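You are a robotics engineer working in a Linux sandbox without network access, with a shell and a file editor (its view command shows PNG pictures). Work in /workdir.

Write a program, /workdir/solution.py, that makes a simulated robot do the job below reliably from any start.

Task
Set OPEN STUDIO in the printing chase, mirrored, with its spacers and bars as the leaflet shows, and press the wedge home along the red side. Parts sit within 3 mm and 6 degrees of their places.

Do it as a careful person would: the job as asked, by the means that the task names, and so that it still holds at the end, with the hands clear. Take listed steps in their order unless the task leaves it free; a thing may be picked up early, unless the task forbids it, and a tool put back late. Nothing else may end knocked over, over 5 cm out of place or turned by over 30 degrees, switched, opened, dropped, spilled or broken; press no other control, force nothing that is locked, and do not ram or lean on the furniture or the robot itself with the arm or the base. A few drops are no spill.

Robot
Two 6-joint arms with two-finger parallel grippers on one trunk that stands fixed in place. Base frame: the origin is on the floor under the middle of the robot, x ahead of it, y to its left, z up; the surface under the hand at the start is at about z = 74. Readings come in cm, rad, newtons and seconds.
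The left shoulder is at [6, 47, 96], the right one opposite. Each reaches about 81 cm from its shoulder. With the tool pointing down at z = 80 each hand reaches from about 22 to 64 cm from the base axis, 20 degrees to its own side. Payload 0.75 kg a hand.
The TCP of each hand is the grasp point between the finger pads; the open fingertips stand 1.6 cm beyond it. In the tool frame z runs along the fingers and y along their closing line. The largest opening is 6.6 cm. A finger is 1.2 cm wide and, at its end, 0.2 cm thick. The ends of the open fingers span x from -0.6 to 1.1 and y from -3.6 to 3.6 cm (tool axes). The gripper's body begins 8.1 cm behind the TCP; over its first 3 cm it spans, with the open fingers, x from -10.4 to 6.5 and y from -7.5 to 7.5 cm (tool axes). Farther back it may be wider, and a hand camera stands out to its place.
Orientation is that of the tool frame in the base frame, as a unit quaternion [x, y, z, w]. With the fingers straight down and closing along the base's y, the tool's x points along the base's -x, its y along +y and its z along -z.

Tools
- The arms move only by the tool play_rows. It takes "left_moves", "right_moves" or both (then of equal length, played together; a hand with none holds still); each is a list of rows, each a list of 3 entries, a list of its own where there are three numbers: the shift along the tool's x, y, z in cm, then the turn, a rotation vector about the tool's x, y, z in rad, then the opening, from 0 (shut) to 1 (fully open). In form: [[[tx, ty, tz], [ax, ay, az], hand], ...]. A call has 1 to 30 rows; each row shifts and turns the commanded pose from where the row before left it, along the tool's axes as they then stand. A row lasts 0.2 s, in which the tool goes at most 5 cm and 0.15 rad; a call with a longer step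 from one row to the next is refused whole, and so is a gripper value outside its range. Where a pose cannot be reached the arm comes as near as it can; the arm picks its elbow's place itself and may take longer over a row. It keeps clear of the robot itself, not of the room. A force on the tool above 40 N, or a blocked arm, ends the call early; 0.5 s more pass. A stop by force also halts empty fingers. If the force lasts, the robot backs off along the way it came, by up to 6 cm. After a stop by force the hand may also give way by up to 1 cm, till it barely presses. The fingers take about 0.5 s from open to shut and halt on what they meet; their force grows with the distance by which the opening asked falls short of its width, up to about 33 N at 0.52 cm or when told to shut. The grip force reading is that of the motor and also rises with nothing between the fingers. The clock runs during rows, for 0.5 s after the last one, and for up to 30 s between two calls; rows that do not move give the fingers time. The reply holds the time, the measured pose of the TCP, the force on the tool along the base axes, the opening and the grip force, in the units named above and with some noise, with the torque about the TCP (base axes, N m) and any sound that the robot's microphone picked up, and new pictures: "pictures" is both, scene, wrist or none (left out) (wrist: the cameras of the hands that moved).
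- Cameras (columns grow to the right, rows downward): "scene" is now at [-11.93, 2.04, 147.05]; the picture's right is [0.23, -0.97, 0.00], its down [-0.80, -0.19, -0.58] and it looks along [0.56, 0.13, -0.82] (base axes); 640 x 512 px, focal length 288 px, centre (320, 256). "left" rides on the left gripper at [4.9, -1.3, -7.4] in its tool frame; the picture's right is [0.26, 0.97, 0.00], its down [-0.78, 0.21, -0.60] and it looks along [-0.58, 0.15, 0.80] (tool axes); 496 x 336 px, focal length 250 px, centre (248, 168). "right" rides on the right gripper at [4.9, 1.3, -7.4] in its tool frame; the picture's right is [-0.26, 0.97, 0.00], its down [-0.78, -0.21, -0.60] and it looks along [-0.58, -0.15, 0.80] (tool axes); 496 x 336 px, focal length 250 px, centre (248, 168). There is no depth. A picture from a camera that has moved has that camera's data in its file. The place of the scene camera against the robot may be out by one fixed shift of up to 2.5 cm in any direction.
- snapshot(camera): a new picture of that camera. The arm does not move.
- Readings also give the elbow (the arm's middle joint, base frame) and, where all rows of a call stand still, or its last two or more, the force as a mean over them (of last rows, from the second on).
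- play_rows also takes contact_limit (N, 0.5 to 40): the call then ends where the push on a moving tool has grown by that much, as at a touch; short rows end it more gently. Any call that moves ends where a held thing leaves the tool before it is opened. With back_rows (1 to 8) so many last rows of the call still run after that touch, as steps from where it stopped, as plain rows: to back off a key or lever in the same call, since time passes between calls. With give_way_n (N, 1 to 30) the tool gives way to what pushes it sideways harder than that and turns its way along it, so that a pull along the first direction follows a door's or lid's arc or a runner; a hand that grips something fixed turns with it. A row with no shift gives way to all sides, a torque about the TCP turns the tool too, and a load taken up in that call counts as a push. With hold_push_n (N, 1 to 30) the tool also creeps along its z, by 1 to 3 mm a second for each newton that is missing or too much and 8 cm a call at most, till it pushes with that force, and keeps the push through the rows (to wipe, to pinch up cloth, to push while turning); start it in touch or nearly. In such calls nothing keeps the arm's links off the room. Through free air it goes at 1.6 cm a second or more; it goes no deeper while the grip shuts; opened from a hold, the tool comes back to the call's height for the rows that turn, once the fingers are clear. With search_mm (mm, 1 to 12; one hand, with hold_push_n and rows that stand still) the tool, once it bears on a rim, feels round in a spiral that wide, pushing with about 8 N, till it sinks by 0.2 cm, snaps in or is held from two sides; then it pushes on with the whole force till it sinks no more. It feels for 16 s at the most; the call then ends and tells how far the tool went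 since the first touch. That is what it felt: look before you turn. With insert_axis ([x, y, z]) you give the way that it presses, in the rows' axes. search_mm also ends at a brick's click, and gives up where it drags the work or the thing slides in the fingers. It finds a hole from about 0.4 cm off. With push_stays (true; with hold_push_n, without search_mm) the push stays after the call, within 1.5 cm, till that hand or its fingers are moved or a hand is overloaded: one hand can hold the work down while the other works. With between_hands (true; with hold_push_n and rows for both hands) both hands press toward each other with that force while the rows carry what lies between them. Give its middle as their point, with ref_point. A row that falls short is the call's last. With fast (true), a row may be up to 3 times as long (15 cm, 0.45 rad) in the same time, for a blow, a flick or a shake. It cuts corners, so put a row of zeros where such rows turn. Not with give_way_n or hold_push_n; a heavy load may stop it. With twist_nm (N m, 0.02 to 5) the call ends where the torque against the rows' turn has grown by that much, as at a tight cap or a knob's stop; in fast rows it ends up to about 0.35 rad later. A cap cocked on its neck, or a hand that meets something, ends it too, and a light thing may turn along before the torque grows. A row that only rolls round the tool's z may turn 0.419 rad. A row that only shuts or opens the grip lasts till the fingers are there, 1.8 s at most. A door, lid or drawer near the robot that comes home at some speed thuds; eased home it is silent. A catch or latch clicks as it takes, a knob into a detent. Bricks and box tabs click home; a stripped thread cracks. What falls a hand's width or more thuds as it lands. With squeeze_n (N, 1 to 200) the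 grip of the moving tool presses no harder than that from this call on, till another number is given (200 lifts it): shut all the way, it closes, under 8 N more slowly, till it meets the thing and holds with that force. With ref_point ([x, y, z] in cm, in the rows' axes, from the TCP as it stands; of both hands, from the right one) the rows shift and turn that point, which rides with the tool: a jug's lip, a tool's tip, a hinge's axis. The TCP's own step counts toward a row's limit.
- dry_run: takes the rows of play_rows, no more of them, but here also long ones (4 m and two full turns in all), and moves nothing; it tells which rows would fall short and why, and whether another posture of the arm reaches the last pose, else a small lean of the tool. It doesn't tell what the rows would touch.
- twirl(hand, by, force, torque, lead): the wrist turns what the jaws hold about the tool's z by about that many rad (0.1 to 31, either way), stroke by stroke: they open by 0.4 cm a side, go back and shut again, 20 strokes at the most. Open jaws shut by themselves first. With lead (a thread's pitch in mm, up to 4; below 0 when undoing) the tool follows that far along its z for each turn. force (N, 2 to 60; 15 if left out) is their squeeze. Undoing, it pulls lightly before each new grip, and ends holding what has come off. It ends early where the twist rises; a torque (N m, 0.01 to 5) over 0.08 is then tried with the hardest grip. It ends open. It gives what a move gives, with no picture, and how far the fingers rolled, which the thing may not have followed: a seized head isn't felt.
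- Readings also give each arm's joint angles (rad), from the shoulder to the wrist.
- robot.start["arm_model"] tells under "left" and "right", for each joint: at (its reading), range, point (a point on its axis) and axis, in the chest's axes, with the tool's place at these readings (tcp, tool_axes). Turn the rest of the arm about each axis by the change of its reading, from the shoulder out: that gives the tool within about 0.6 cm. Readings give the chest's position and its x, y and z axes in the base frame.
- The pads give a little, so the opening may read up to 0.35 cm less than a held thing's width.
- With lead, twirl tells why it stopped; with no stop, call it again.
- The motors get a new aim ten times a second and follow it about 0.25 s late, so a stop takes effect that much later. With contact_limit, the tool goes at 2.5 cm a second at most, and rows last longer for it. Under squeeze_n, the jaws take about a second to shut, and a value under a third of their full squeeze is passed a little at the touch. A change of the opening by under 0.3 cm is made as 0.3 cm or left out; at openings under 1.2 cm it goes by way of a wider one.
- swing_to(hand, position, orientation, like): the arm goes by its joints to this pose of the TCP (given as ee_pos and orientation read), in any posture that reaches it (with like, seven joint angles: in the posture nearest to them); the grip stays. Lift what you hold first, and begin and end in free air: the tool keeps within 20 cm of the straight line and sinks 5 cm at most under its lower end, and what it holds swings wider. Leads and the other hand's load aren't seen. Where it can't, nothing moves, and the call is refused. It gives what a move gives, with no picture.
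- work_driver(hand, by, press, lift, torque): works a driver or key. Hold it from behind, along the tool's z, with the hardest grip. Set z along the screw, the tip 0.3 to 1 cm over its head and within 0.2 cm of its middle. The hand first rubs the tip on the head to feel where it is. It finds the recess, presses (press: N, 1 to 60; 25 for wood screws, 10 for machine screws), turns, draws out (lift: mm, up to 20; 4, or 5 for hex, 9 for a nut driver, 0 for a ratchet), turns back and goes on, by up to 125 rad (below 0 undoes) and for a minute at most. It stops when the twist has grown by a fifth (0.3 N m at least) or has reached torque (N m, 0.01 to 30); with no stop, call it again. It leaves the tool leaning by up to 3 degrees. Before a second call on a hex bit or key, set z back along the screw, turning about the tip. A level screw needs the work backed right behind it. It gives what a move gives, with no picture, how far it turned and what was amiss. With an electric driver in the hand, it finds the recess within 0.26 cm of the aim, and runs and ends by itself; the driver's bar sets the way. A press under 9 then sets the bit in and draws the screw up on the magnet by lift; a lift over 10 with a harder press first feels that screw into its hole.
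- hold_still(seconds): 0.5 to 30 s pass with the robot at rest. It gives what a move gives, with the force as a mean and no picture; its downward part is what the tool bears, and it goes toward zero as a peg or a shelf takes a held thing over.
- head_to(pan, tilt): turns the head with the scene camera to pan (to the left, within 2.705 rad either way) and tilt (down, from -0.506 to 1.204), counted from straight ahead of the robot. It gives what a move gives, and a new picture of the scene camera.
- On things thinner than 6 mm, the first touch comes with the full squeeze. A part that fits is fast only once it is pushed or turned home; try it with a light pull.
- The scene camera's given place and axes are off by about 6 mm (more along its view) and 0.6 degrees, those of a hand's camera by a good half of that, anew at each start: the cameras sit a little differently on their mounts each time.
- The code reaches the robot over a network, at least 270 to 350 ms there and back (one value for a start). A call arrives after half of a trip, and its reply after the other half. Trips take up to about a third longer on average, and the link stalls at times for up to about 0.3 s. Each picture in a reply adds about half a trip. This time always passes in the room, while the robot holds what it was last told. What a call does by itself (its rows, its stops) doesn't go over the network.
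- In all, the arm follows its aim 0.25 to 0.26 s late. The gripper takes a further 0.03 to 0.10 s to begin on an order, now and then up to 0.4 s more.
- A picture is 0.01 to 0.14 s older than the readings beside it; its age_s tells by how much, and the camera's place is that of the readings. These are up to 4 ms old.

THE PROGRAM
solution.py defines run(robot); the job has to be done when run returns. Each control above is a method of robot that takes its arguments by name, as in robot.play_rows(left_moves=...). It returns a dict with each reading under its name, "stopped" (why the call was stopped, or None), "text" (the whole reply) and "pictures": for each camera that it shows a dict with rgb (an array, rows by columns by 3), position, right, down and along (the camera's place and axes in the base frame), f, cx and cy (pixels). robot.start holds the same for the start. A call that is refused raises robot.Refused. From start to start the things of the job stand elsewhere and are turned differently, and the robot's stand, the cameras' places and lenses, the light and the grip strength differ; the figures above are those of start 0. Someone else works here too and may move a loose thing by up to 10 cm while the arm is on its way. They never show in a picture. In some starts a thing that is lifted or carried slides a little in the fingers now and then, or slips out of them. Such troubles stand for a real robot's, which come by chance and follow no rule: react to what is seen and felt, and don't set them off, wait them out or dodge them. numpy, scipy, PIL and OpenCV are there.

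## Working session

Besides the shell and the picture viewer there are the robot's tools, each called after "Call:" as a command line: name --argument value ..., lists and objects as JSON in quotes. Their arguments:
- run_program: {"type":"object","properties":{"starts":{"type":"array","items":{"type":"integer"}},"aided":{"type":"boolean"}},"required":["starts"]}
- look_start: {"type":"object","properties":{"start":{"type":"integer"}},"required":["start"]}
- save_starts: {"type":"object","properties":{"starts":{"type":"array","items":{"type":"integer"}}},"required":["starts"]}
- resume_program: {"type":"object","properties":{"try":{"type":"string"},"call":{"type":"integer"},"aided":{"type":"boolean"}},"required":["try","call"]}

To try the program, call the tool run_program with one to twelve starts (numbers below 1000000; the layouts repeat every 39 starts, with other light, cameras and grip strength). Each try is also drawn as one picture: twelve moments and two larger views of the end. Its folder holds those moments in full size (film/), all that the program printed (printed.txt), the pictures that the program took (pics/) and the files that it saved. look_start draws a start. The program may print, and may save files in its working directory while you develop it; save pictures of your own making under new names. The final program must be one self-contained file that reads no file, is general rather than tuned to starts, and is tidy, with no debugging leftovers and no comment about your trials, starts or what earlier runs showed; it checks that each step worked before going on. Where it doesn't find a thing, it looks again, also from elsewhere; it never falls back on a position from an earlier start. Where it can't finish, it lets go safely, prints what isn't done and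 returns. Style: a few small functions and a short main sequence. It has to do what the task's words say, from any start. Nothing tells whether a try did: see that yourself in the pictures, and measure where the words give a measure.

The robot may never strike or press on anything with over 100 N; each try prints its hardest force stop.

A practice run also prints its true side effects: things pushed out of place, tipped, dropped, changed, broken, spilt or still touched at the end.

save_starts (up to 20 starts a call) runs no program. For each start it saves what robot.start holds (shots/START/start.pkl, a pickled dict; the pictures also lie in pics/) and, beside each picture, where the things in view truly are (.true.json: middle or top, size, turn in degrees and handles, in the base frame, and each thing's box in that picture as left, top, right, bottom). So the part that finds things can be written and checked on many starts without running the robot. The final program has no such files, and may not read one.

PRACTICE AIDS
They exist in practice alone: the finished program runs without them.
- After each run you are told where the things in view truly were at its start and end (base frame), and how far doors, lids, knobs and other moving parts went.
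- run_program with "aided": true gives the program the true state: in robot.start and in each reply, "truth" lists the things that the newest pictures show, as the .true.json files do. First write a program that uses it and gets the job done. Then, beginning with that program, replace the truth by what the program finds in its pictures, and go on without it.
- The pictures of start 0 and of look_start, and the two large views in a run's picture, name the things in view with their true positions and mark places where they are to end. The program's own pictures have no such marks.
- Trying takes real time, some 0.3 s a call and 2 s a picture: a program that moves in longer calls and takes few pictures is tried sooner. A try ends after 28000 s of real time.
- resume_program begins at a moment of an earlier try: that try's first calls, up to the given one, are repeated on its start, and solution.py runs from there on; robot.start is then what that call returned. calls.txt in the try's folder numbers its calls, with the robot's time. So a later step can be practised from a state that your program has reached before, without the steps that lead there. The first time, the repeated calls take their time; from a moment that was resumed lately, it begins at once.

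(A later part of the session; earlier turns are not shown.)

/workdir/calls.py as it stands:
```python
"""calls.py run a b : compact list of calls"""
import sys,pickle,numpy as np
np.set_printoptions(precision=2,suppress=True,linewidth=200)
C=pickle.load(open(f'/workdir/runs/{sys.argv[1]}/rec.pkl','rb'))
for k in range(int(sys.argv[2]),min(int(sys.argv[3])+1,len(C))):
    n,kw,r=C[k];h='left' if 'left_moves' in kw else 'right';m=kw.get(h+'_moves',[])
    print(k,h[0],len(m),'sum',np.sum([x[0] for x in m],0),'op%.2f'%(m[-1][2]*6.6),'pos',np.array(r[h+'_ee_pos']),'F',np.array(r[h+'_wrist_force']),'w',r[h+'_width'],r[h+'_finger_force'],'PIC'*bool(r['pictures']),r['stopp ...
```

```bash
cd /workdir && for x in "053_start235 105 118" "053_start243 505 514" "053_start253 712 723" "053_start270 366 376" "053_start272 382 393" "053_start250 808 822" "052_start224 54 63"; do set -- $x; echo "== $1"; python3 calls.py $1 $2 $3 | cut -c1-150; grep -v 'absorb\|found\|unfit' runs/$1/log.txt | awk -v a=$2 -v b=$3 '$1>=a && $1<=b && ($2!="track")' | cut -c1-170; done 2>&1 | grep -v '^$' | head -150
```

```text
== 053_start235
105 r 13 sum [  6.71 -12.43  -1.55] op2.94 pos [ 29.37 -41.36  98.12] F [4.1 2.4 0.8] w 2.94 0.1    
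106 l 30 sum [-29.02  -2.25   5.34] op6.60 pos [46.68 17.78 93.  ] F [-5.6  4.8 -0.4] w 6.58 0.0    
107 l 20 sum [-16.8   11.39  10.87] op6.60 pos [45.41 -1.34 80.31] F [-7.4 11.1  1. ] w 6.58 0.0    
108 l 1 sum [0 0 0] op6.60 pos [45.42 -1.42 80.34] F [-4.5  6.6  1. ] w 6.58 0.0 PIC   
109 l 4 sum [-0.93 -0.39  2.33] op5.10 pos [45.54 -1.31 78.42] F [ 0.8 -1.1  2.8] w 5.08 0.1    
110 l 2 sum [ 0.97  0.22 -1.  ] op5.10 pos [45.67 -1.06 78.04] F [ 4.3 -7.1 -1.3] w 5.08 0.1    
111 l 2 sum [-0.02  0.08 -0.05] op5.10 pos [45.59 -0.99 78.03] F [-0.5  0.6 -2. ] w 5.08 0.0    
112 l 2 sum [ 0.05  0.04 -0.07] op5.10 pos [45.71 -1.34 78.66] F [-5.7  7.4  1. ] w 5.08 0.1    
113 l 2 sum [-0.15 -0.16  0.21] op5.10 pos [45.73 -1.36 78.51] F [ 4.9 -7.3 -0.2] w 5.08 0.1    
114 l 2 sum [-0.06 -0.05  0.02] op5.10 pos [45.59 -1.13 78.03] F [  6.6 -10.2  -3.1] w 5.08 0.1    
115 l 5 sum [ 1.26  0.69 -3.09] op5.10 pos [45.49 -1.34 80.37] F [ 1.9 -2.2 -3.2] w 5.08 0.0    
116 l 30 sum [ 25.59 -16.14 -11.62] op5.10 pos [43.73 26.39 96.43] F [ 6.3 -4.3 -0.5] w 5.08 0.1    
117 l 21 sum [20.44  2.6  -1.34] op5.10 pos [28.45 40.42 97.91] F [ 4.  -1.9  0.8] w 5.08 0.1    
118 r 30 sum [-3.11 26.09 11.71] op6.60 pos [ 45.33 -16.09  89.67] F [-6.2 -4.6  0.1] w 6.6 0.2    
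 114 settled 0.37
 115 !trouble the left hand has met something 
== 053_start243
505 l 1 sum [0 0 0] op6.60 pos [58.92 40.02 80.71] F [ 1.2 -0.6  2.2] w 6.59 0.0 PIC   
506 l 5 sum [0.09 0.14 2.  ] op5.10 pos [58.85 40.09 78.47] F [-2.2  1.9  2.4] w 5.08 0.1    
507 l 2 sum [-0.49  0.15 -0.91] op5.10 pos [58.87 40.14 78.66] F [-5.8  1.   0.7] w 5.08 0.0    
508 l 2 sum [-0.02  0.   -0.13] op5.10 pos [58.99 40.12 78.94] F [-7.3  1.2  0.9] w 5.08 0.1    
509 l 2 sum [0.17 0.01 0.27] op5.10 pos [59.07 40.09 78.86] F [ 4.3 -0.9  0. ] w 5.08 0.0    
510 l 2 sum [0.14 0.01 0.06] op5.10 pos [59.01 40.09 78.78] F [ 3.  -0.9  1.4] w 5.08 0.2    
511 l 2 sum [0.07 0.01 0.06] op5.10 pos [58.99 40.08 78.77] F [-1.5 -0.6  0. ] w 5.08 0.1    
512 l 4 sum [-0.44  0.21 -2.85] op5.10 pos [59.03 40.08 80.48] F [ 9.6 -2.  -3.1] w 5.08 0.1    
513 l 2 sum [-0.06 -0.4  -0.09] op6.60 pos [59.04 40.02 80.59] F [11.3 -1.  -3. ] w 6.59 0.1    
514 l 1 sum [0 0 0] op6.60 pos [59.03 40.02 80.61] F [ 9.9 -1.8 -3. ] w 6.59 0.1 PIC   
 511 settled 0.38
 512 !trouble the left hand has met something 
== 053_start253
712 r 2 sum [ 0.05  0.07 -0.02] op0.00 pos [31.09  6.91 80.82] F [-0.2  0.  -1. ] w 1.29 33.3    
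713 r 2 sum [-0.13 -0.08  0.12] op0.00 pos [31.08  6.99 80.85] F [ 2.5  5.8 -0.8] w 1.29 32.7    
714 r 2 sum [-0.06 -0.04  0.01] op0.00 pos [31.07  6.93 80.78] F [ 3.7  6.9 -1.1] w 1.29 33.1    
715 r 2 sum [ 0.03  0.04 -0.06] op0.00 pos [31.06  6.9  80.77] F [ 4.1  7.  -1.5] w 1.29 33.3    
716 r 5 sum [-1.42 -0.79  3.04] op0.00 pos [30.98  7.05 79.29] F [-3.2 -8.2 11.2] w 1.27 32.9    
717 r 2 sum [ 0.04  0.32 -0.06] op0.00 pos [31.   7.1 79.3] F [ -4.5 -10.1   9.5] w 1.27 33.4    
718 r 2 sum [-0.07 -0.02  0.15] op0.00 pos [31.03  7.15 79.29] F [-2.8 -6.6  8.9] w 1.27 32.8    
719 r 2 sum [-0.17 -0.08  0.13] op0.00 pos [31.02  7.18 79.29] F [-1.3 -1.5  9.1] w 1.27 32.8    
720 r 2 sum [-0.13 -0.04  0.14] op0.00 pos [31.04  7.2  79.28] F [-2.3 -2.7 12. ] w 1.27 32.6    
721 r 2 sum [ 0.21 -0.02 -0.52] op0.00 pos [31.03  7.21 79.27] F [1.3 3.7 9.9] w 1.27 33.4    
722 r 24 sum [-14.25  -1.96  -5.94] op0.00 pos [ 35.18 -10.26  80.7 ] F [1.6 2.  1.6] w 1.27 33.1    
723 r 1 sum [0 0 0] op0.00 pos [ 35.21 -10.26  80.6 ] F [1.2 1.5 2.7] w 1.27 32.2 PIC   
 715 settled 0.18
 721 settled 0.92
 721 !trouble the right hand has met something 
 723 load wedge#17 [s0.95 n40 (33.68,-8.87,79.11 y133.6 t1.1)] [-0.14  0.07 -0.14  0.01 -0.01  0.02]
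== 053_start270
366 r 2 sum [-0.23 -0.31 -0.32] op3.40 pos [ 59.17 -18.32  78.7 ] F [ 2.3  1.4 -1.3] w 3.3 0.1    
367 r 2 sum [-0.02 -0.03 -0.03] op3.40 pos [ 59.24 -18.34  78.72] F [-3.2 -1.2 -1. ] w 3.3 0.0    
368 r 4 sum [0.78 0.23 2.2 ] op3.40 pos [ 59.76 -18.32  78.01] F [-4.2 -3.2  8. ] w 3.3 0.1    
369 r 3 sum [ 0.07  0.19 -0.37] op3.40 pos [ 59.51 -18.32  78.  ] F [7.5 1.8 6.7] w 3.33 0.9    
370 r 2 sum [0.3  0.13 0.62] op3.40 pos [ 59.5  -18.27  78.01] F [-8.6 -4.3  9.8] w 3.33 1.0    
371 r 2 sum [0.1 0.  0.1] op3.40 pos [ 59.59 -18.24  77.99] F [-4.8 -3.4 10.1] w 3.33 0.6    
372 r 2 sum [-0.45  0.04 -0.44] op3.40 pos [ 59.53 -18.21  77.97] F [5.1 0.6 7.4] w 3.3 0.0    
373 r 2 sum [ 0.19 -0.03 -0.03] op3.40 pos [ 59.56 -18.18  77.97] F [6.1 1.7 8.6] w 3.33 0.7    
374 r 7 sum [-2.43 -0.89 -4.75] op3.40 pos [ 59.39 -18.3   80.8 ] F [ 3.2  1.1 -2.3] w 3.3 0.0    
375 r 29 sum [-0.   -0.74  1.88] op6.60 pos [ 59.39 -19.13  80.3 ] F [ 0.8 -0.5  2.1] w 6.6 0.1    
376 r 1 sum [0 0 0] op6.60 pos [ 59.37 -19.15  80.24] F [0.4 0.3 2.1] w 6.6 0.1 PIC   
 367 settled 0.05
 373 settled 0.71
 374 !trouble the right hand has met something 
== 053_start272
382 l 2 sum [-0.03  0.11  0.19] op6.00 pos [61.63 30.8  78.59] F [ 6.7 -1.8 -0.1] w 6.01 0.1    
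383 l 4 sum [0.01 0.03 2.14] op6.00 pos [61.99 30.68 77.9 ] F [-13.3   4.5   6.4] w 6.01 0.1    
384 l 2 sum [-0.35  0.42  0.31] op6.00 pos [62.04 30.66 77.87] F [-2.1  0.5  8.4] w 6.01 0.1    
385 l 2 sum [ 0.08 -0.01 -0.48] op6.00 pos [62.05 30.6  77.8 ] F [12.9 -2.8  4.6] w 6.01 0.0    
386 l 2 sum [-0.11 -0.01  0.37] op6.00 pos [61.82 30.67 77.97] F [-14.1   2.3   8.2] w 6.01 0.1    
387 l 2 sum [ 0.08  0.13 -0.25] op6.00 pos [61.98 30.68 77.84] F [ 9.5 -2.3  6.6] w 6.01 0.0    
388 l 2 sum [-0.09  0.2   0.67] op6.00 pos [61.99 30.68 77.82] F [-3.7  1.8  9. ] w 6.01 0.1    
389 l 6 sum [ 1.1  -1.27 -5.88] op6.00 pos [61.55 30.8  80.6 ] F [ 1.  -0.3 -4.1] w 6.01 0.1    
390 l 30 sum [1.6  4.21 0.51] op6.60 pos [56.79 30.83 80.76] F [ 8.1 -2.6 -3.2] w 6.59 0.0    
391 l 7 sum [-3.06  1.27  2.23] op6.60 pos [60.3  30.7  80.78] F [-8.1  1.8  1.5] w 6.59 0.0    
392 l 1 sum [0 0 0] op6.60 pos [60.35 30.7  80.78] F [-8.3  1.7  1.3] w 6.59 0.2 PIC   
393 l 18 sum [ -0.09  -0.5  -10.38] op6.60 pos [58.24 31.78 90.05] F [ 2.9 -1.6 -2.1] w 6.59 0.0    
 382 settled 0.11
 388 settled 0.92
 389 !trouble the left hand has met something 
 389 !stage T#6 (61.51,31.23,75.16 y76.3 t0.1) left 1.77 (49.93,43.09,75.25 y-13.7 t0.0)
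 392 !trouble the T is not where it was 
== 053_start250
808 l 2 sum [-0.03  0.01  0.11] op6.60 pos [32.21  6.85 77.94] F [ 0.7 -1.1  0.3] w 6.6 0.0    
809 l 2 sum [0.06 0.04 0.  ] op6.60 pos [32.21  6.84 77.95] F [ 0.5  0.1 -0.5] w 6.6 0.0    
810 l 2 sum [ 0.02 -0.04 -0.  ] op6.60 pos [32.13  6.84 77.9 ] F [-0.7  2.1 -0.4] w 6.6 0.1    
811 l 2 sum [-0.    0.04 -0.03] op6.60 pos [32.1   6.83 77.9 ] F [-0.9  0.6 -0.1] w 6.6 0.1    
812 l 4 sum [1.08 0.45 2.17] op6.60 pos [32.04  6.93 76.1 ] F [-1.2  1.2  3.2] w 6.6 0.1    
813 l 4 sum [-0.68 -0.08  0.74] op6.60 pos [32.13  6.84 76.1 ] F [-11.3  15.1  16.9] w 6.46 0.1    
814 l 4 sum [-1.32  0.32  0.53] op6.60 pos [32.64  6.32 76.11] F [-9.8  6.8 10.1] w 6.54 0.0    
815 l 4 sum [-1.55  0.64  0.73] op6.60 pos [32.97  6.15 76.11] F [-20.6  12.   17. ] w 6.5 0.1    
816 l 4 sum [-1.86  0.89  0.85] op6.60 pos [33.38  5.78 76.13] F [-25.4  10.5  16.8] w 6.52 0.2    
817 l 4 sum [-2.15  1.24  1.05] op6.60 pos [34.57  5.89 76.12] F [ 0.5  0.  -1.1] w 6.6 0.1  stopped in row 4 (left hand): the arm was blocked (hand o
818 l 2 sum [-1.12 -0.56 -1.01] op6.60 pos [34.59  5.67 76.34] F [-2.2  2.5 -2.9] w 6.6 0.1    
819 l 2 sum [ 0.45 -0.34 -1.55] op6.60 pos [33.99  4.88 77.96] F [ 3.1 -6.5 -3.9] w 6.6 0.0    
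820 l 7 sum [-3.56 -0.94 -5.69] op6.60 pos [34.23  4.44 84.27] F [ 1.1 -0.4 -3.6] w 6.6 0.2    
821 l 20 sum [-4.97 -0.7  -1.68] op6.60 pos [38.16  6.55 87.78] F [ 3.8 -5.9 -2.2] w 6.6 0.1    
822 l 3 sum [-1.71  1.72  2.  ] op6.60 pos [37.88  7.42 86.1 ] F [ 0.6 -1.1  1.8] w 6.6 0.1    
 811 settled 0.10
 813 shove [1.47 0.22 0.  ] [ 0.92  0.14 -0.03] [-11.3, 15.1, 16.9]
 814 shove [3.65 1.28 0.  ] [ 1.36  0.66 -0.04] [-9.8, 6.8, 10.1]
 815 shove [6.88 2.6  0.  ] [2.02 0.82 0.03] [-20.6, 12.0, 17.0]
 816 shove [11.01  4.58  0.  ] [ 2.58  1.24 -0.  ] [-25.4, 10.5, 16.8]
 817 !cut short stopped in row 4 (left hand): the arm was blocked (hand on something outside); the commanded pose is now the measured one []
 817 shove [14.82  6.43  0.  ] [ 2.38  1.16 -0.01] [0.5, 0.0, -1.1]
 821 !resync [ 0.   -0.02 -0.02  0.02 -0.   -0.01]
== 052_start224
54 l 1 sum [0 0 0] op6.60 pos [50.52  3.55 81.87] F [-9.4  7.9  0.7] w 6.59 0.2 PIC   
55 l 2 sum [0. 0. 0.] op3.40 pos [50.67  3.4  81.91] F [-2.4  1.9  0.3] w 3.4 0.0    
56 l 7 sum [3.06 0.9  3.33] op3.40 pos [50.95  4.44 78.17] F [ 1.6 -1.3  2.4] w 3.4 0.0    
57 l 2 sum [-0.53 -0.07 -0.72] op3.40 pos [50.85  4.68 77.81] F [ 8.6 -6.9 -1.2] w 3.4 0.0    
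58 l 2 sum [-0.48  0.25 -0.31] op3.40 pos [51.    4.56 78.24] F [-7.4  4.7 -0.4] w 3.4 0.0    
59 l 2 sum [ 0.27 -0.18  0.21] op3.40 pos [51.06  4.55 78.25] F [ 0.1  0.4 -0.1] w 3.4 0.2    
60 l 2 sum [ 0.08 -0.    0.02] op3.40 pos [51.08  4.57 78.29] F [ 5.5 -5.2 -0.3] w 3.4 0.1    
61 l 2 sum [ 0.04 -0.05  0.09] op3.40 pos [51.1   4.56 78.26] F [ 6.1 -4.3  0. ] w 3.4 0.1    
62 l 5 sum [-2.76  0.09 -4.72] op3.40 pos [51.06  4.47 81.84] F [-0.9  1.5 -4.8] w 3.4 0.0    
63 l 23 sum [ 4.66  2.41 -4.45] op6.60 pos [53.88  5.42 87.63] F [ 7.4 -8.7 -1.2] w 6.59 0.1    
  61 settled 0.39
  61 !trouble the left hand has met something 
```

```bash
cd /workdir && python3 lint.py; python3 build.py dev && wc -l solution.py && grep -n "e17\|inject" solution.py | head; wc -l src/*.py; ls runs | tail -5
```

```text
unused def run
no doc: ['run', '__init__', '__init__', '__init__', '__init__', 'add', '__init__', 'read']
2310 lines 204 functions
2436 lines
2436 solution.py
    90 src/dev.py
   137 src/p1_geom.py
   185 src/p2_shapes.py
   384 src/p3_vision.py
   375 src/p4_world.py
   344 src/p5_hand.py
   113 src/p6_survey.py
   284 src/p7_plan.py
   519 src/p8_work.py
  2431 total
053_start260
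053_start262
053_start268
053_start270
053_start272
```

```bash
cd /workdir && cat src/p5_hand.py
```

```text
# ---------------------------------------------------------------- a hand: soft joints, a camera and a gripper

BIAS = rad([0, 0.53, 0, 0, 0, 0])                       # command less reading of each joint at rest
SAG = rad([0, 1.5, 0.87, 0.83, 0.6, 0])                 # how that grows with the joint's load
FRICTION = rad([0.25, 0.25, 0.48, 0.15, 0.14, 0.35])    # and how much more it is in the way that the joint moved
LOAD_FRICTION = rad([0, 0.53, 0, 0, 0, 0])
STIFFNESS = np.array([68, 110, 150, 60, 130, 20]) * 100  # N cm a rad
ROBOT_BODY = Shape((1, 1, 1), "dark", boxes=[((-30, -70, 0), (18.5, 70, 84.7)), ((-9, 35, 0), (13.5, 59, 103)),
                                             ((-9, -59, 0), (13.5, -35, 103))])


class Hand:
    def __init__(self, world, name):
        self.robot, self.world, self.name, self.side = world.robot, world, name, SIDES[name]
        self.cells = slice(0, 28) if name == "left" else slice(28, 56)
        self.read(self.robot.start)
        self.bias, self.last_view, self.opening = BIAS, self.q, OPENING
        self.command = self.q + self.lag(self.q, 0)
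        self.mounts, self.shades = [], []   # what the first pictures told of the camera's place and the table's colour
        self.mount = (shift(4.85, 1.285 * self.side, -7.385) @ turn(Z, rad(-165.18 * self.side))
                      @ turn(Y, rad(36.63)) @ turn(Z, -np.pi / 2))
        self.nominal_mount = self.mount
        self.held = self.grasp = None       # the thing in the fingers and its pose in the hand's frame
        self.held_width, self.out = 0, True     # out: not parked
        self.oriented = False               # whether its camera has seen the chase

    def read(self, reply):
        self.q, self.width = np.delete(reply[self.name + "_joint angles"], 2), reply[self.name + "_width"]
        self.reply = reply
        for sound in re.findall("snap|click|pop", reply.get("heard", "")):
            self.world.snapped = sound != "pop"
        note("!heard" if "heard" in reply else "", reply.get("heard"))

    # The true pose differs from the read one by joint offsets, sag, and twists at the base and the tool.

    def error_frames(self):
        errors = self.world.errors[self.cells]
        base = nudged(shift(shoulder(self.side)), errors[10:16]) @ shift(-shoulder(self.side))
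        return base, nudged(np.eye(4), errors[16:22] + errors[22:])

    def loads(self, q):
        """Lever of a weight at the tool about each of the four middle joints, in half metres."""
        frames = joint_frames(self.side, q)
        moments = [np.cross(frames[j][..., :3, :3] @ joint_axes(self.side)[j],
                            frames[-1][..., :3, 3] - frames[j][..., :3, 3])[..., 2] for j in range(1, 5)]
        return np.stack(moments, -1) / 50

    def joint_errors(self, q):
        errors = self.world.errors[self.cells]
        return errors[:6] + (self.loads(q) * errors[6:10]) @ np.eye(6)[1:5]

    def pose_at(self, q):
        base, tool = self.error_frames()
        return base @ forward(self.side, q + self.joint_errors(q)) @ tool

    def joints_for(self, pose):
        base, tool = self.error_frames()
        q = inverse(self.side, inv(base) @ pose @ inv(tool))
        return q - self.joint_errors(q - self.joint_errors(q))

    def error_slopes(self):
        pose, joints = self.pose, jacobian(self.side, self.q + self.joint_errors(self.q))
        axes = np.kron(np.eye(2), pose[:3, :3])
        return np.c_[joints, joints[:, 1:5] * self.loads(self.q), lever(pose[:3, 3] - shoulder(self.side)), axes, axes]

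    @property
    def pose(self):
        return self.pose_at(self.q)

    @property
    def other(self):
        return self.world.hands[self.name == "left"]

    def reaches(self, poses):
        return within_range(self.joints_for(poses))

    # Moving

    def lag(self, q, ways):
        """How far the joints stay behind their command when they come to q in the given ways (+1 or -1)."""
        loads = self.loads(q) @ np.eye(6)[1:5]
        return self.bias + loads * SAG + ways * (FRICTION + np.abs(loads) * LOAD_FRICTION)

    def play(self, commands, **options):
        """Send joint commands as rows of tool steps; False if the robot ended the call early."""
        stations = [self.command]
        for command in commands:
            count = int(np.abs(command - stations[-1]).sum() / 0.135) + 2
            stations += list(np.linspace(stations[-1], command, count)[1:])
        stations = np.array(stations)
        poses = forward(self.side, stations)
        steps = [twist_between(np.eye(4), inv(a) @ b) for a, b in zip(poses, poses[1:])]
        rows = [[step[:3].tolist(), step[3:].tolist(), self.opening / OPENING] for step in steps]
        for first in range(0, len(rows), 30):
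            self.read(self.robot.play_rows(**{self.name + "_moves": rows[first:first + 30]}, **options))
            if self.held:
                self.held.pose = self.pose @ self.grasp
            unreached = re.search(r"out of reach.*?row (\d+)", self.reply["text"])
            if unreached or self.reply["stopped"]:
                note("!cut short", self.reply["stopped"], [(k, v) for k, v in self.reply.items() if "reach" in k])
                self.command = self.q if self.reply["stopped"] else stations[first + int(unreached[1]) - 1]
                return False
        self.command = commands[-1]
        return True

    def drive(self, path, learn=True, friction=1):
        """Take the joints through a path, commanding ahead by their lag and learning from the miss."""
        ways = np.sign(np.round(np.diff(np.vstack([self.q, path]), axis=0), 6))
        leads = self.lag(path, ways * friction)
        commands = np.vstack([self.q + leads[0], path + leads])
        gap = int(np.abs(commands[0] - self.command).sum() / 0.07) + 1
        if not self.play(np.vstack([np.linspace(self.command, commands[0], gap + 1)[1:], commands[1:]])):
            raise Trouble(f"the {self.name} arm was stopped: {self.reply['stopped'] or 'out of reach'}")
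        if learn:
            self.bias = self.bias + 0.25 * np.clip(path[-1] - self.q, -0.012, 0.012) * np.abs(ways[-1])

    def line(self, target, stride=0.7, learn=True):
        """Move the hand straight to a nearby pose."""
        start = self.pose
        twist = twist_between(start, target)
        count = int(max(norm(twist[:3]) / stride, norm(twist[3:]) / 0.05)) + 1
        path = self.joints_for(nudged(start, np.linspace(0, 1, count + 1)[1:, None] * twist))
        if not within_range(path, 0.04 + np.abs(self.q - np.clip(self.q, JOINT_MIN, JOINT_MAX))).all():
            raise Trouble(f"the {self.name} arm cannot reach along its way")
        self.drive(path, learn)

    def settle(self, target, tolerance=0.1):
        """Go to a pose, then trim it with as few joints as will do, since each one that moves adds scatter."""
        scale, error, friction, bias = np.array([1, 1, 1, 5, 5, 5]), np.zeros(6), 1, self.bias
        self.line(target)
        for _ in range(5):
            before, error = error, twist_between(self.pose, target) * scale
            friction *= 0.5 if error @ before < 0 else 1        # an overshoot shows that there is less
            if norm(error[:3]) > 1.1 or (norm(error[:3]) < tolerance and norm(error[3:]) < 2 * tolerance):
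                break
            slopes = self.error_slopes()[:, :6] * scale[:, None] * grid(*[(0, 1)] * 6)[1:, None]
            steps = np.linalg.pinv(slopes) @ error
            costs = norm((slopes @ steps[..., None])[..., 0] - error, axis=1) ** 2 + (slopes ** 2).sum((1, 2)) * 4e-6
            self.drive(self.q + steps[costs.argmin()][None], friction=friction)
        note("settled", norm(self.pose[:3, 3] - target[:3, 3]))
        if norm(self.pose[:3, 3] - target[:3, 3]) > 0.35:
            self.bias = bias        # misses in contact tell nothing of the lag
            raise Trouble(f"the {self.name} hand has met something")

    def bear(self, pose, force, friction=0):
        """Command a pose and, beyond it, what the joints give when the tool exerts a force (N) there."""
        q = self.joints_for(pose)
        command = q + self.lag(q, friction * np.sign(q - self.q)) + force @ jacobian(self.side, q)[:3] / STIFFNESS
        return self.play(np.linspace(self.command, command, 5)[1:])

    def shove(self, target, down=0):
        """Go on level to a pose in steps, with as much force as the friction needs and a given force downward."""
        start, way, force = self.pose, twist_between(self.pose, target), np.zeros(3)
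        for share in (*np.linspace(0, 1, int(norm(way[:3])) + 2)[1:], 1, 1, 1, 1):
            goal = nudged(start, way * share)
            moved = self.bear(goal, force - down * Z, 0.7)
            miss = (goal - self.pose)[:3, 3] * (1, 1, 0)
            force = np.clip(force + 1.6 * miss, -24, 24)
            note("shove", force, (goal - self.pose)[:3, 3], self.reply[self.name + "_wrist_force"])
            if not moved or norm(miss) > 3.5 or (share == 1 and norm(miss) < 0.5):
                break

    def ease(self, offset):
        """Take the force off what the hand presses on, by a step too short to carry anything away."""
        self.drive(self.joints_for(shift(offset) @ self.pose)[None], learn=False)

    def set_opening(self, opening, **options):
        before, self.opening = self.opening, float(np.clip(opening, 0, OPENING))
        if self.opening != before:
            self.play(np.array([self.command] * 2), **options)

    def rise(self, height, way=Z):
        """Back off by up to this much, as far as the arm reaches."""
        for target in shift(np.outer(np.linspace(height, 0.5, 4), way)) @ self.pose:
            if within_range(self.joints_for(target), 0.03):
                return self.line(target, stride=1.2, learn=False)

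    # Holding

    def take(self, thing, width, squeeze=200):
        """Shut the fingers on a thing, which lines itself up between them."""
        opening, tips = self.opening, shift(TIP_MIDDLE, 0, TIP)
        self.set_opening(0, squeeze_n=squeeze)
        note("take", thing, width, self.width, inv(self.pose) @ thing.pose)
        if not -0.55 < self.width - width < 0.3:
            self.set_opening(opening)
            thing.misses += 1
            raise Trouble(f"the fingers missed the {thing.kind}")
        grasp = inv(self.pose) @ thing.pose
        across = grasp[:3, np.abs(grasp[1, :3]).argmax()]
        self.grasp = tips @ turn(np.cross(across * np.sign(across[1]), Y)) @ inv(tips) @ grasp
        self.grasp[1, 3] = 0
        self.held, self.held_width = thing, self.width
        thing.held, thing.placed, thing.failures, thing.setbacks = True, False, [], 0

    def release(self, more):
        """Open the fingers by so much more than the held thing's width."""
        thing, self.held = self.held, None
        self.set_opening(self.held_width + 0.2 + more)
        thing.held = self.other.held is thing
        if not thing.held:
            pose = levelled(thing.pose)
            pose[2, 3] = self.world.ground(thing.position) + thing.shape.height(pose)
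            self.world.reset(thing, pose, TUMBLED * 0.6)

    def fit_load(self, picture, grasp, deviations=(0.1, 0.04, 0.08, 0.015, 0.01, 0.02)):
        """The likeliest pose of the held thing, if it may have moved by so much about the fingertips."""
        pose, arm = self.pose @ grasp, grasp[:3, 3] - (TIP_MIDDLE, 0, TIP)
        root = np.kron(np.eye(2), self.pose[:3, :3]) @ lever(arm) * deviations
        starts = nudged(pose, grid(np.linspace(-1.5, 1.5, 7), (0,), (0,), (0,), (-1.5, 0, 1.5), (0,)) @ root.T)
        matches = [fit(picture, self.held.shape, pose, root @ root.T, search=start is None, start=start)
                   for start in (None, *starts)]
        moves = [norm(inv(root) @ twist_between(pose, match.pose)) for match in matches]
        return matches[np.argmax([match.score - 0.004 * move ** 2 for match, move in zip(matches, moves)])]

    def inspect_load(self, picture):
        """Measure how the held thing sits in the fingers; False if it does not show there."""
        match = self.fit_load(picture, self.grasp)
        if match.score < 0.8:
            slipped = self.fit_load(picture, self.grasp, (0.45, 0.04, 0.45, 0.05, 0.15, 0.03))
            match = slipped if slipped.score > match.score + 0.15 * (match.score > 0.68) else match
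        note("load", self.held, match, twist_between(self.grasp, inv(self.pose) @ match.pose))
        if match.score > 0.68:
            self.grasp, self.held.pose = inv(self.pose) @ match.pose, match.pose
        return match.score > 0.68

    # Keeping clear

    def balls(self, width, load=None):
        """The hand's balls, with points on the edges of a load (shape, pose in the hand)."""
        if load is None:
            return hand_balls(width)
        shape, grasp = load
        points = grid(*[np.linspace(-half, half, int(half * 1.6) + 2) for half in shape.half])
        return np.vstack([hand_balls(width), np.c_[apply(grasp, points), np.zeros(len(points))]])

    def clearance(self, poses, balls, without=()):
        """Least gap to the things, the table and the robot at each of the poses; the body counts as wider."""
        points = apply(poses, balls[:, :3])
        low, high = points.min((0, 1)) - 6, points.max((0, 1)) + 6
        near = [(shape, pose) for shape, pose in self.world.placed(self.held, *without)
                if ((pose[:3, 3] + shape.radius > low) & (pose[:3, 3] - shape.radius < high)).all()]
        if self.other.held and self.other.held not in without:
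            near.append((HAND, self.other.pose))
        gaps = Solids(near + [(ROBOT_BODY, UPRIGHT)]).distance(points.reshape(-1, 3)).reshape(points.shape[:2])
        return (np.minimum(gaps, points[..., 2] - TABLE) - balls[:, 3] - 0.3 * (balls[:, 3] > 0)).min(1)

    def joint_path(self, stations, stride):
        """Joint angles from station to station, in steps that move the tool by the stride at most."""
        path = []
        for a, b in zip(stations, stations[1:]):
            travel = norm(np.diff(forward(self.side, np.linspace(a, b, 5))[:, :3, 3], axis=0), axis=1).max() * 4
            path += list(np.linspace(a, b, int(max(travel / stride, np.abs(b - a).sum() / 0.13)) + 2)[1:])

    def travel(self, target):
        """Go to a pose by a way that is clear, staying as low as the things on the table allow."""
        balls = self.balls(round(max(self.width, self.opening), 1), self.held and (self.held.shape, self.grasp))
        ends, goal = np.array([self.pose, target]), self.joints_for(target)
        margins = np.minimum(self.clearance(ends, balls) - 0.15, 1.0)
        detours = grid((0, -4, -9, -15, 4.5, 9.5), (0, -6, 6), (0, 1.5, 3.5, 7, 12))
        for detour in sorted(detours, key=lambda detour: norm(detour * (1.5, 1.6, 1))):
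            stations = [self.q, *self.joints_for(shift(detour) @ ends)[:2 * detour.any()], goal]
            if not within_range(np.array(stations[1:]), 0.04).all():
                continue
            path = self.joint_path(stations, 2.2 if self.held else 3.2)
            poses = self.pose_at(path)
            needed = np.minimum(margins + 0.25 * norm(poses[:, None, :3, 3] - ends[:, :3, 3], axis=2), 1).min(1)
            if (self.clearance(poses, balls) > needed).all():
                return self.fly(path)
        raise NoWay(f"the {self.name} arm finds no clear way")

    def fly(self, path):
        """Drive through free air, where a wide miss means that the robot's command is not what it is taken for."""
        bias = np.clip(self.bias, BIAS - 0.013, BIAS + 0.013)       # any more is drift of the command
        self.command, self.bias = self.command + bias - self.bias, bias
        self.drive(path)
        if norm(self.pose[:3, 3] - self.pose_at(path[-1])[:3, 3]) > 0.9:
            note("!resync", self.q - path[-1])
            self.command, self.bias = self.command + self.q - path[-1], bias
            self.drive(self.joint_path([self.q, path[-1]], 1))

    def park(self):
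        if self.out:
            self.travel(shift(29, -41 * self.side, 98) @ DOWN)
            self.out = False

    def make_way(self):
        """Get the other hand out of this one's way."""
        self.other.park()
        self.out = True

    # Seeing

    def calibrate(self, data):
        """Find where the camera sits from the open fingertips in its picture."""
        picture, about_eye = Picture(data, self.nominal_mount), lever(-self.nominal_mount[:3, 3])
        spread = about_eye @ np.diag([0.3, 0.3, 0.45, 0.003, 0.003, 0.003]) ** 2 @ about_eye.T
        match = fit(picture, FINGERTIPS, UPRIGHT, spread)
        if match.score > 0.8:
            self.mounts.append(twist_between(self.nominal_mount, inv(match.pose) @ self.nominal_mount))
            self.mount = nudged(self.nominal_mount, np.median(self.mounts, 0))

    def see(self):
        """Take a picture and bring the known things up to date with it."""
        self.read(self.robot.play_rows(**{self.name + "_moves": [[[0, 0, 0], [0, 0, 0], self.opening / OPENING]]},
                                       pictures="wrist"))
        data = self.reply["pictures"][self.name]
        return self.study(data)

    def study(self, data):
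        """Check the load and track the known things in a camera's data; gives the picture."""
        if self.width > OPENING - 0.1 and len(self.mounts) < 3:
            self.calibrate(data)
        self.world.drift(self, norm(self.q - self.last_view))
        self.last_view, picture = self.q, Picture(data, self.pose @ self.mount)
        picture.mask_fingers(self.pose, self.width)
        if len(self.shades) < 8:
            self.shades.append(picture.table_shades())
        picture.sort_colours(table_colour(self.shades))
        self.world.count += 1
        if self.held and self.inspect_load(picture):
            self.held.seen = self.world.count
        self.world.observe(self, picture)
        return picture

    def aim(self, point, distance, bearing):
        """A clear pose from which the camera sees a point, as nearly from the given direction as it can."""
        outward = np.cross(point - shoulder(self.side), Z)
        outward /= norm(outward)
        yaw, lean, roll = rad(grid(range(0, 360, 20), (-15, 0, 15, 30, 45), (-20, 0, 20))).T
        poses = turn(outward, lean) @ turn(np.cross(outward, Z), roll) @ turn(Z, yaw) @ DOWN
        sights = (poses @ self.mount)[:, :3, :3] @ (0, -0.22, 0.975)
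        poses[:, :3, 3] = point - distance * sights - apply(poses, self.mount[:3, 3])
        joints, balls, solids = self.joints_for(poses), hand_balls(OPENING), Solids(
            [(thing.shape, thing.pose) for thing in self.world.all("leaflet")])
        costs = norm(sights + bearing / norm(bearing), axis=1) + 0.08 * norm(joints - self.q, axis=1)
        for k in np.argsort(costs):
            if (within_range(joints[k]) and self.clearance(poses[k][None], balls)[0] > 2
                    and not solids.hide(point - distance * sights[k], point[None])[0]):
                return poses[k]
        return None
```

```bash
cd /workdir && cat src/p8_work.py | head -290
```

```text
# ---------------------------------------------------------------- picking up and putting down

PRESS = 0.25                                        # how far a part is sent beyond what it is to touch
TOP_FELT = 1.27                                     # least opening on the wedge's top in a light pinch
PATIENCE = 150                                      # pictures spent on one aim at the most
FINGER_ROOM = dict(bar=1.25, I=0.85, wedge=0.15)    # how far short of its slot a part is let go


def hover_over(move, thing):
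    """Look at a thing from just over its grip, and once more if it is not quite where it was thought."""
    hand, world = move.hand, move.hand.world
    hand.opening, world.focus = OPENING, thing
    for _ in range(2):
        planned = thing.pose
        hand.travel(approach(thing.pose, move.grip, [HOVER])[0])
        hand.see()
        if thing.seen < world.count or thing not in world.things:
            thing.misses = max(thing.misses, 1)
            raise Trouble(f"the {thing.kind} is not where it was")
        change = twist_between(planned, thing.pose)
        if norm(change[3:]) > 0.4 or not hand.reaches(thing.pose @ move.grip):
            raise Trouble(f"the {thing.kind} lies otherwise than it seemed")
        if norm(change[:3]) < 1:
            break


def pick(move, thing, squeeze=200):
    """Go down over a thing and take it."""
    hand, world = move.hand, move.hand.world
    hover_over(move, thing)
    tightness, hand.opening = way_in(hand, thing, move.grip, move.width)
    if tightness >= NEVER:
        raise Trouble(f"no room for the fingers beside the {thing.kind}")
    hover, near, grip = approach(thing.pose, move.grip, (HOVER, 1.5, 0))
    try:
        hand.settle(near, 0.12)
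        if thing.kind == "wedge" and thing.upright:
            check_foot(move, thing)
        hand.settle(grip, 0.12)
        hand.take(thing, move.width, squeeze)
    except Trouble:
        thing.cramped, thing.gauged = thing.fallen and world.in_chase(thing), False
        thing.failures.append(hover)
        hand.line(hover)
        raise


def check_load(hand):
    """Take a picture and make sure that the thing is still in the fingers."""
    hand.see()
    if abs(hand.width - hand.held_width) > 0.4 or hand.held.seen < hand.world.count:
        raise Trouble(f"the {hand.held.kind} does not sit in the fingers as it should")


def check_foot(move, wedge):
    """Pinch the very edge of a wedge that seems to be upright, for its narrow foot looks much like its top."""
    hand, opening = move.hand, move.hand.opening
    for pose in approach(wedge.pose, move.grip, GRIP_DEPTH["wedge"] - np.arange(-0.6, 0.7, 0.3)):
        hand.settle(pose)
        hand.set_opening(0, squeeze_n=10)
        width = hand.width
        note("!foot", width, inv(wedge.pose) @ hand.pose @ inv(FROM_TIPS))
        hand.set_opening(opening)
        if width > 0.7:
            wedge.detail = np.inf       # no picture is to overrule what was felt
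            break
    if 0.7 < width < TOP_FELT:
        wedge.pose = wedge.pose @ turn(X, np.pi)
        if hand.other.held:
            hand.other.grasp = hand.other.grasp @ turn(X, np.pi)
        raise Trouble("the wedge has its foot on the other side")


def withdraw(hand):
    """Rise from what the fingers have let go or pushed, and look at it."""
    hand.rise(HOVER)
    hand.opening = OPENING
    hand.rise(2.5)
    return hand.see()


def put_down(hand, target):
    """Carry the held thing to a pose on the table, let go and look at it."""
    thing, planned = hand.held, hand.grasp
    hand.travel(shift(HOVER * Z) @ target @ inv(planned))
    hand.see()
    pose = target @ inv(hand.grasp)
    if not (hand.reaches(pose) and hand.clearance(pose[None], hand_balls(OPENING))[0] > 0):
        pose = target @ inv(planned)
        pose[2, 3] += TABLE + 0.1 + thing.shape.height(pose @ hand.grasp) - (pose @ hand.grasp)[2, 3]
    hand.line(shift(0.6 * Z) @ pose)
    hand.line(pose, learn=False)
    hand.release(1.0)
    if abs(hand.pose[2, 1]) > 0.4:      # one finger is under the thing
        hand.rise(2, -hand.pose[:3, 2])
    withdraw(hand)


def stow(hand):
    """Put the held thing down on the nearest free place, the way up that suits the grip."""
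    thing, level = hand.held, levelled(DOWN @ hand.grasp)
    thing.staged = False
    spots = free_spots(hand.world, thing, shift(-level[:3, 3]) @ level)
    spots[:, 2, 3] += 0.1
    poses = spots @ inv(hand.grasp)
    costs = reach_cost(hand, poses) + 0.05 * norm(spots[:, :3, 3] - thing.position, axis=1)
    balls = hand_balls(round(hand.held_width + 1.2, 1))
    clear = (k for k in np.argsort(costs)[:(costs < NEVER).sum()] if hand.clearance(poses[k][None], balls)[0] > 0.1)
    for k in itertools.islice(clear, 0, 60, 4):
        with contextlib.suppress(NoWay):
            return put_down(hand, spots[k])
    raise Trouble(f"no free place for the {thing.kind}")


def restage(world, *things):
    """Move the first of the things that can be gripped to where it is easier to take to its seat."""
    for thing in things:
        world.focus = thing
        move = plan_staging(world, thing, work_place(world) @ dict(layout())[thing.kind])
        note("!stage", thing, thing.pose, move.hand, move.cost, move.target)
        if move.cost < NEVER and not thing.cramped:
            break
    else:
        return drag(world, thing)
    move.hand.make_way()
    pick(move, thing)
    move.hand.rise(HOVER)
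    put_down(move.hand, move.target)
    thing.staged = True


def gauge(world, spacer):
    """Feel how wide a spacer is, for it looks the same when it lies on its side."""
    grips, widths, costs = grip_choices(spacer.kind, spacer.pose)
    move = cheapest(world, spacer, (grips, widths, costs + NEVER * (widths > 2)), lambda *_: (0, None))
    if move.cost > 4:
        return restage(world, spacer)
    move.hand.make_way()
    pick(move, spacer, squeeze=10)
    note("!gauge", spacer, move.hand.width, move.width)
    if (move.hand.width > 1.71) != (move.width > 1.75):
        spacer.pose = spacer.pose @ turn(Y, np.pi / 2)
    move.hand.release(1)
    move.hand.rise(HOVER)
    spacer.gauged = True


def hand_over(move, seat):
    """Pass the held wedge to the other hand, which takes it by its top; gives that hand's move to the seat."""
    giver, wedge, world = move.hand, move.hand.held, move.hand.world
    note("!handover", wedge.pose, move.hand, move.cost, move.grip, move.target)
    giver.travel(move.target @ inv(giver.grasp))
    check_load(giver)
    wedge.held = False
    world.reset(wedge, wedge.pose, TUMBLED * (1.5, 1.5, 2, 0.5, 0.5, 0.5))
    move = plan_seating(world, wedge, seat)
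    note("!taking", wedge.pose, move.hand, move.cost, move.grip)
    if move.cost >= NEVER:
        raise Trouble("the other hand cannot take the wedge")
    move.hand.out = True
    pick(move, wedge)
    giver.release(1.5)
    giver.rise(4, -giver.pose[:3, 2])
    giver.park()
    return move


def recover(world):
    """Get the hands free and empty, should a step have gone wrong."""
    for hand in world.hands:
        if hand.held and hand.width < hand.held_width - 0.4:
            thing = hand.held
            note("!dropped", thing, thing.pose)
            hand.release(1)
            thing.misses = 1
        if hand.out and hand.pose[2, 3] < TABLE + 5:
            hand.rise(HOVER)
    for hand in world.hands:
        if hand.held:
            hand.make_way()
            stow(hand)


def persist(aim, tries, step, world, *arguments):
    """Repeat a step till it tells that its aim is met, or till the tries or the patience are used up."""
    cause, count, last = "too many steps", None, world.count + PATIENCE
    for _ in range(tries):
        if world.count > last:
            break
        try:
            recover(world)
            if count == world.count and world.focus:    # the last try saw nothing new, so look from another side
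                look(world, world.focus.position, 12 + 1.5 * world.focus.shape.radius, RANDOM.normal(-0.1, 0.3, 3) + Z)
            count = world.count
            if step(world, *arguments):
                return
        except (Trouble, ValueError, world.robot.Refused) as trouble:
            note("!trouble", trouble, "" if isinstance(trouble, Trouble) else traceback.format_exc())
            cause = trouble
            world.doubt()
    raise Trouble(f"could not {aim} ({cause})")


# ---------------------------------------------------------------- pushing with the fingertips

def reach_in(world, path, opening, **manner):
    """Start the fingertips on a path in the chase's frame; gives the hand and its poses from the third on."""
    cost, hand, poses = plan_push(world, np.array(path), opening, **manner)
    if cost > NEVER / 2:
        raise Trouble("no hand reaches there")
    hand.make_way()
    hand.opening = OPENING
    hand.travel(world.chase.pose @ poses[0])
    hand.see()
    guide = manner.get("touched", world.chase)
    if guide.seen < world.count - 1:
        see_chase(world)
        raise Trouble(f"the {guide.kind} was out of sight")
    poses = world.chase.pose @ poses
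    hand.set_opening(opening)
    hand.settle(poses[1])
    return hand, poses[2:]


def see_chase(world):
    """Look at the chase where it should be, or else search for it."""
    place = world.chase.position
    hand, picture = look(world, place, 22)
    if not (picture and world.shown("chase")):
        find_chase(world, hand or world.hands[0], place)


def in_the_way(world, goal):
    """The loose parts that the chase would run into on its way to a goal."""
    way = twist_between(world.chase.pose, goal)
    lane = Solids([(SHAPES["chase"], nudged(world.chase.pose, way * share)) for share in (0.5, 1)])
    return [thing for thing in world.loose() if lane.distance(apply(thing.pose, thing.shape.corners)).min() < 1.5]


def slide(hand, end, goal, down=0):
    """Move the chase to a goal with a hand that has to go to a pose for that, and ease off."""
    hand.shove(end, down)
    hand.world.slide_chase(shift((hand.pose[:3, 3] - end[:3, 3]) * (1, 1, 0)) @ goal, 0.7)
    hand.ease(0 * Z)


def draw_chase(world):
    """Take the empty chase by its red wall and draw it to the work place; True once it is there."""
    see_chase(world)
    goal, wall = work_place(world), shift(0, -INNER[1] - 0.6, FLOOR + 0.35)
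    note("!chase", world.chase.pose, goal)
    if norm(twist_between(world.chase.pose, goal) * (1, 0.4, 0, 0, 0, 10)) < 1.4:
        return True
    if obstacles := in_the_way(world, goal):
        return restage(world, *obstacles)
    path = [shift(5 * Z) @ wall, shift(1.5 * Z) @ wall, wall, inv(world.chase.pose) @ goal @ wall]
    hand, (grip, end) = reach_in(world, path, 3.4, steady=True)
    hand.settle(grip, 0.2)
    hand.set_opening(0, squeeze_n=200)
    if hand.width > 0.7:
        slide(hand, end, goal)
    hand.set_opening(3.4)
    hand.rise(5)
    return False


def push_chase(world):
    """Push the chase back to where it stood, with two fingertips on its red wall; True once it is there."""
    see_chase(world)
    goal, wall = shift(-0.5 * X) @ world.home, shift(0, -INNER[1] - 1.9, 0.6 - RIM)
    note("!chase", world.chase.pose, goal)
    if world.chase.position[0] > goal[0, 3] - 1.5:
        return True
    if obstacles := in_the_way(world, goal):
        return restage(world, *obstacles)
    before, there = wall @ shift(-0.9 * Y), inv(world.chase.pose) @ goal @ wall
    path = [shift(5 * Z) @ before, shift(1.6 * Z) @ before, before, there, there @ shift(2 * Y)]
    hand, (down, end, _) = reach_in(world, path, OPENING, facing=turn(Z, np.pi / 2) @ turn(Y, -0.39))
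    hand.line(down)
    slide(hand, end, goal, down=3)
    hand.rise(0.9, 0.5 * Z - X)
    hand.rise(5)
    return False


def drag(world, thing):
    """Press the shut fingertips on a thing that cannot be gripped, and slide it to where it has more room."""
    way, top = roomier_place(world, thing), thing.position + thing.shape.height(thing.pose) * Z
```

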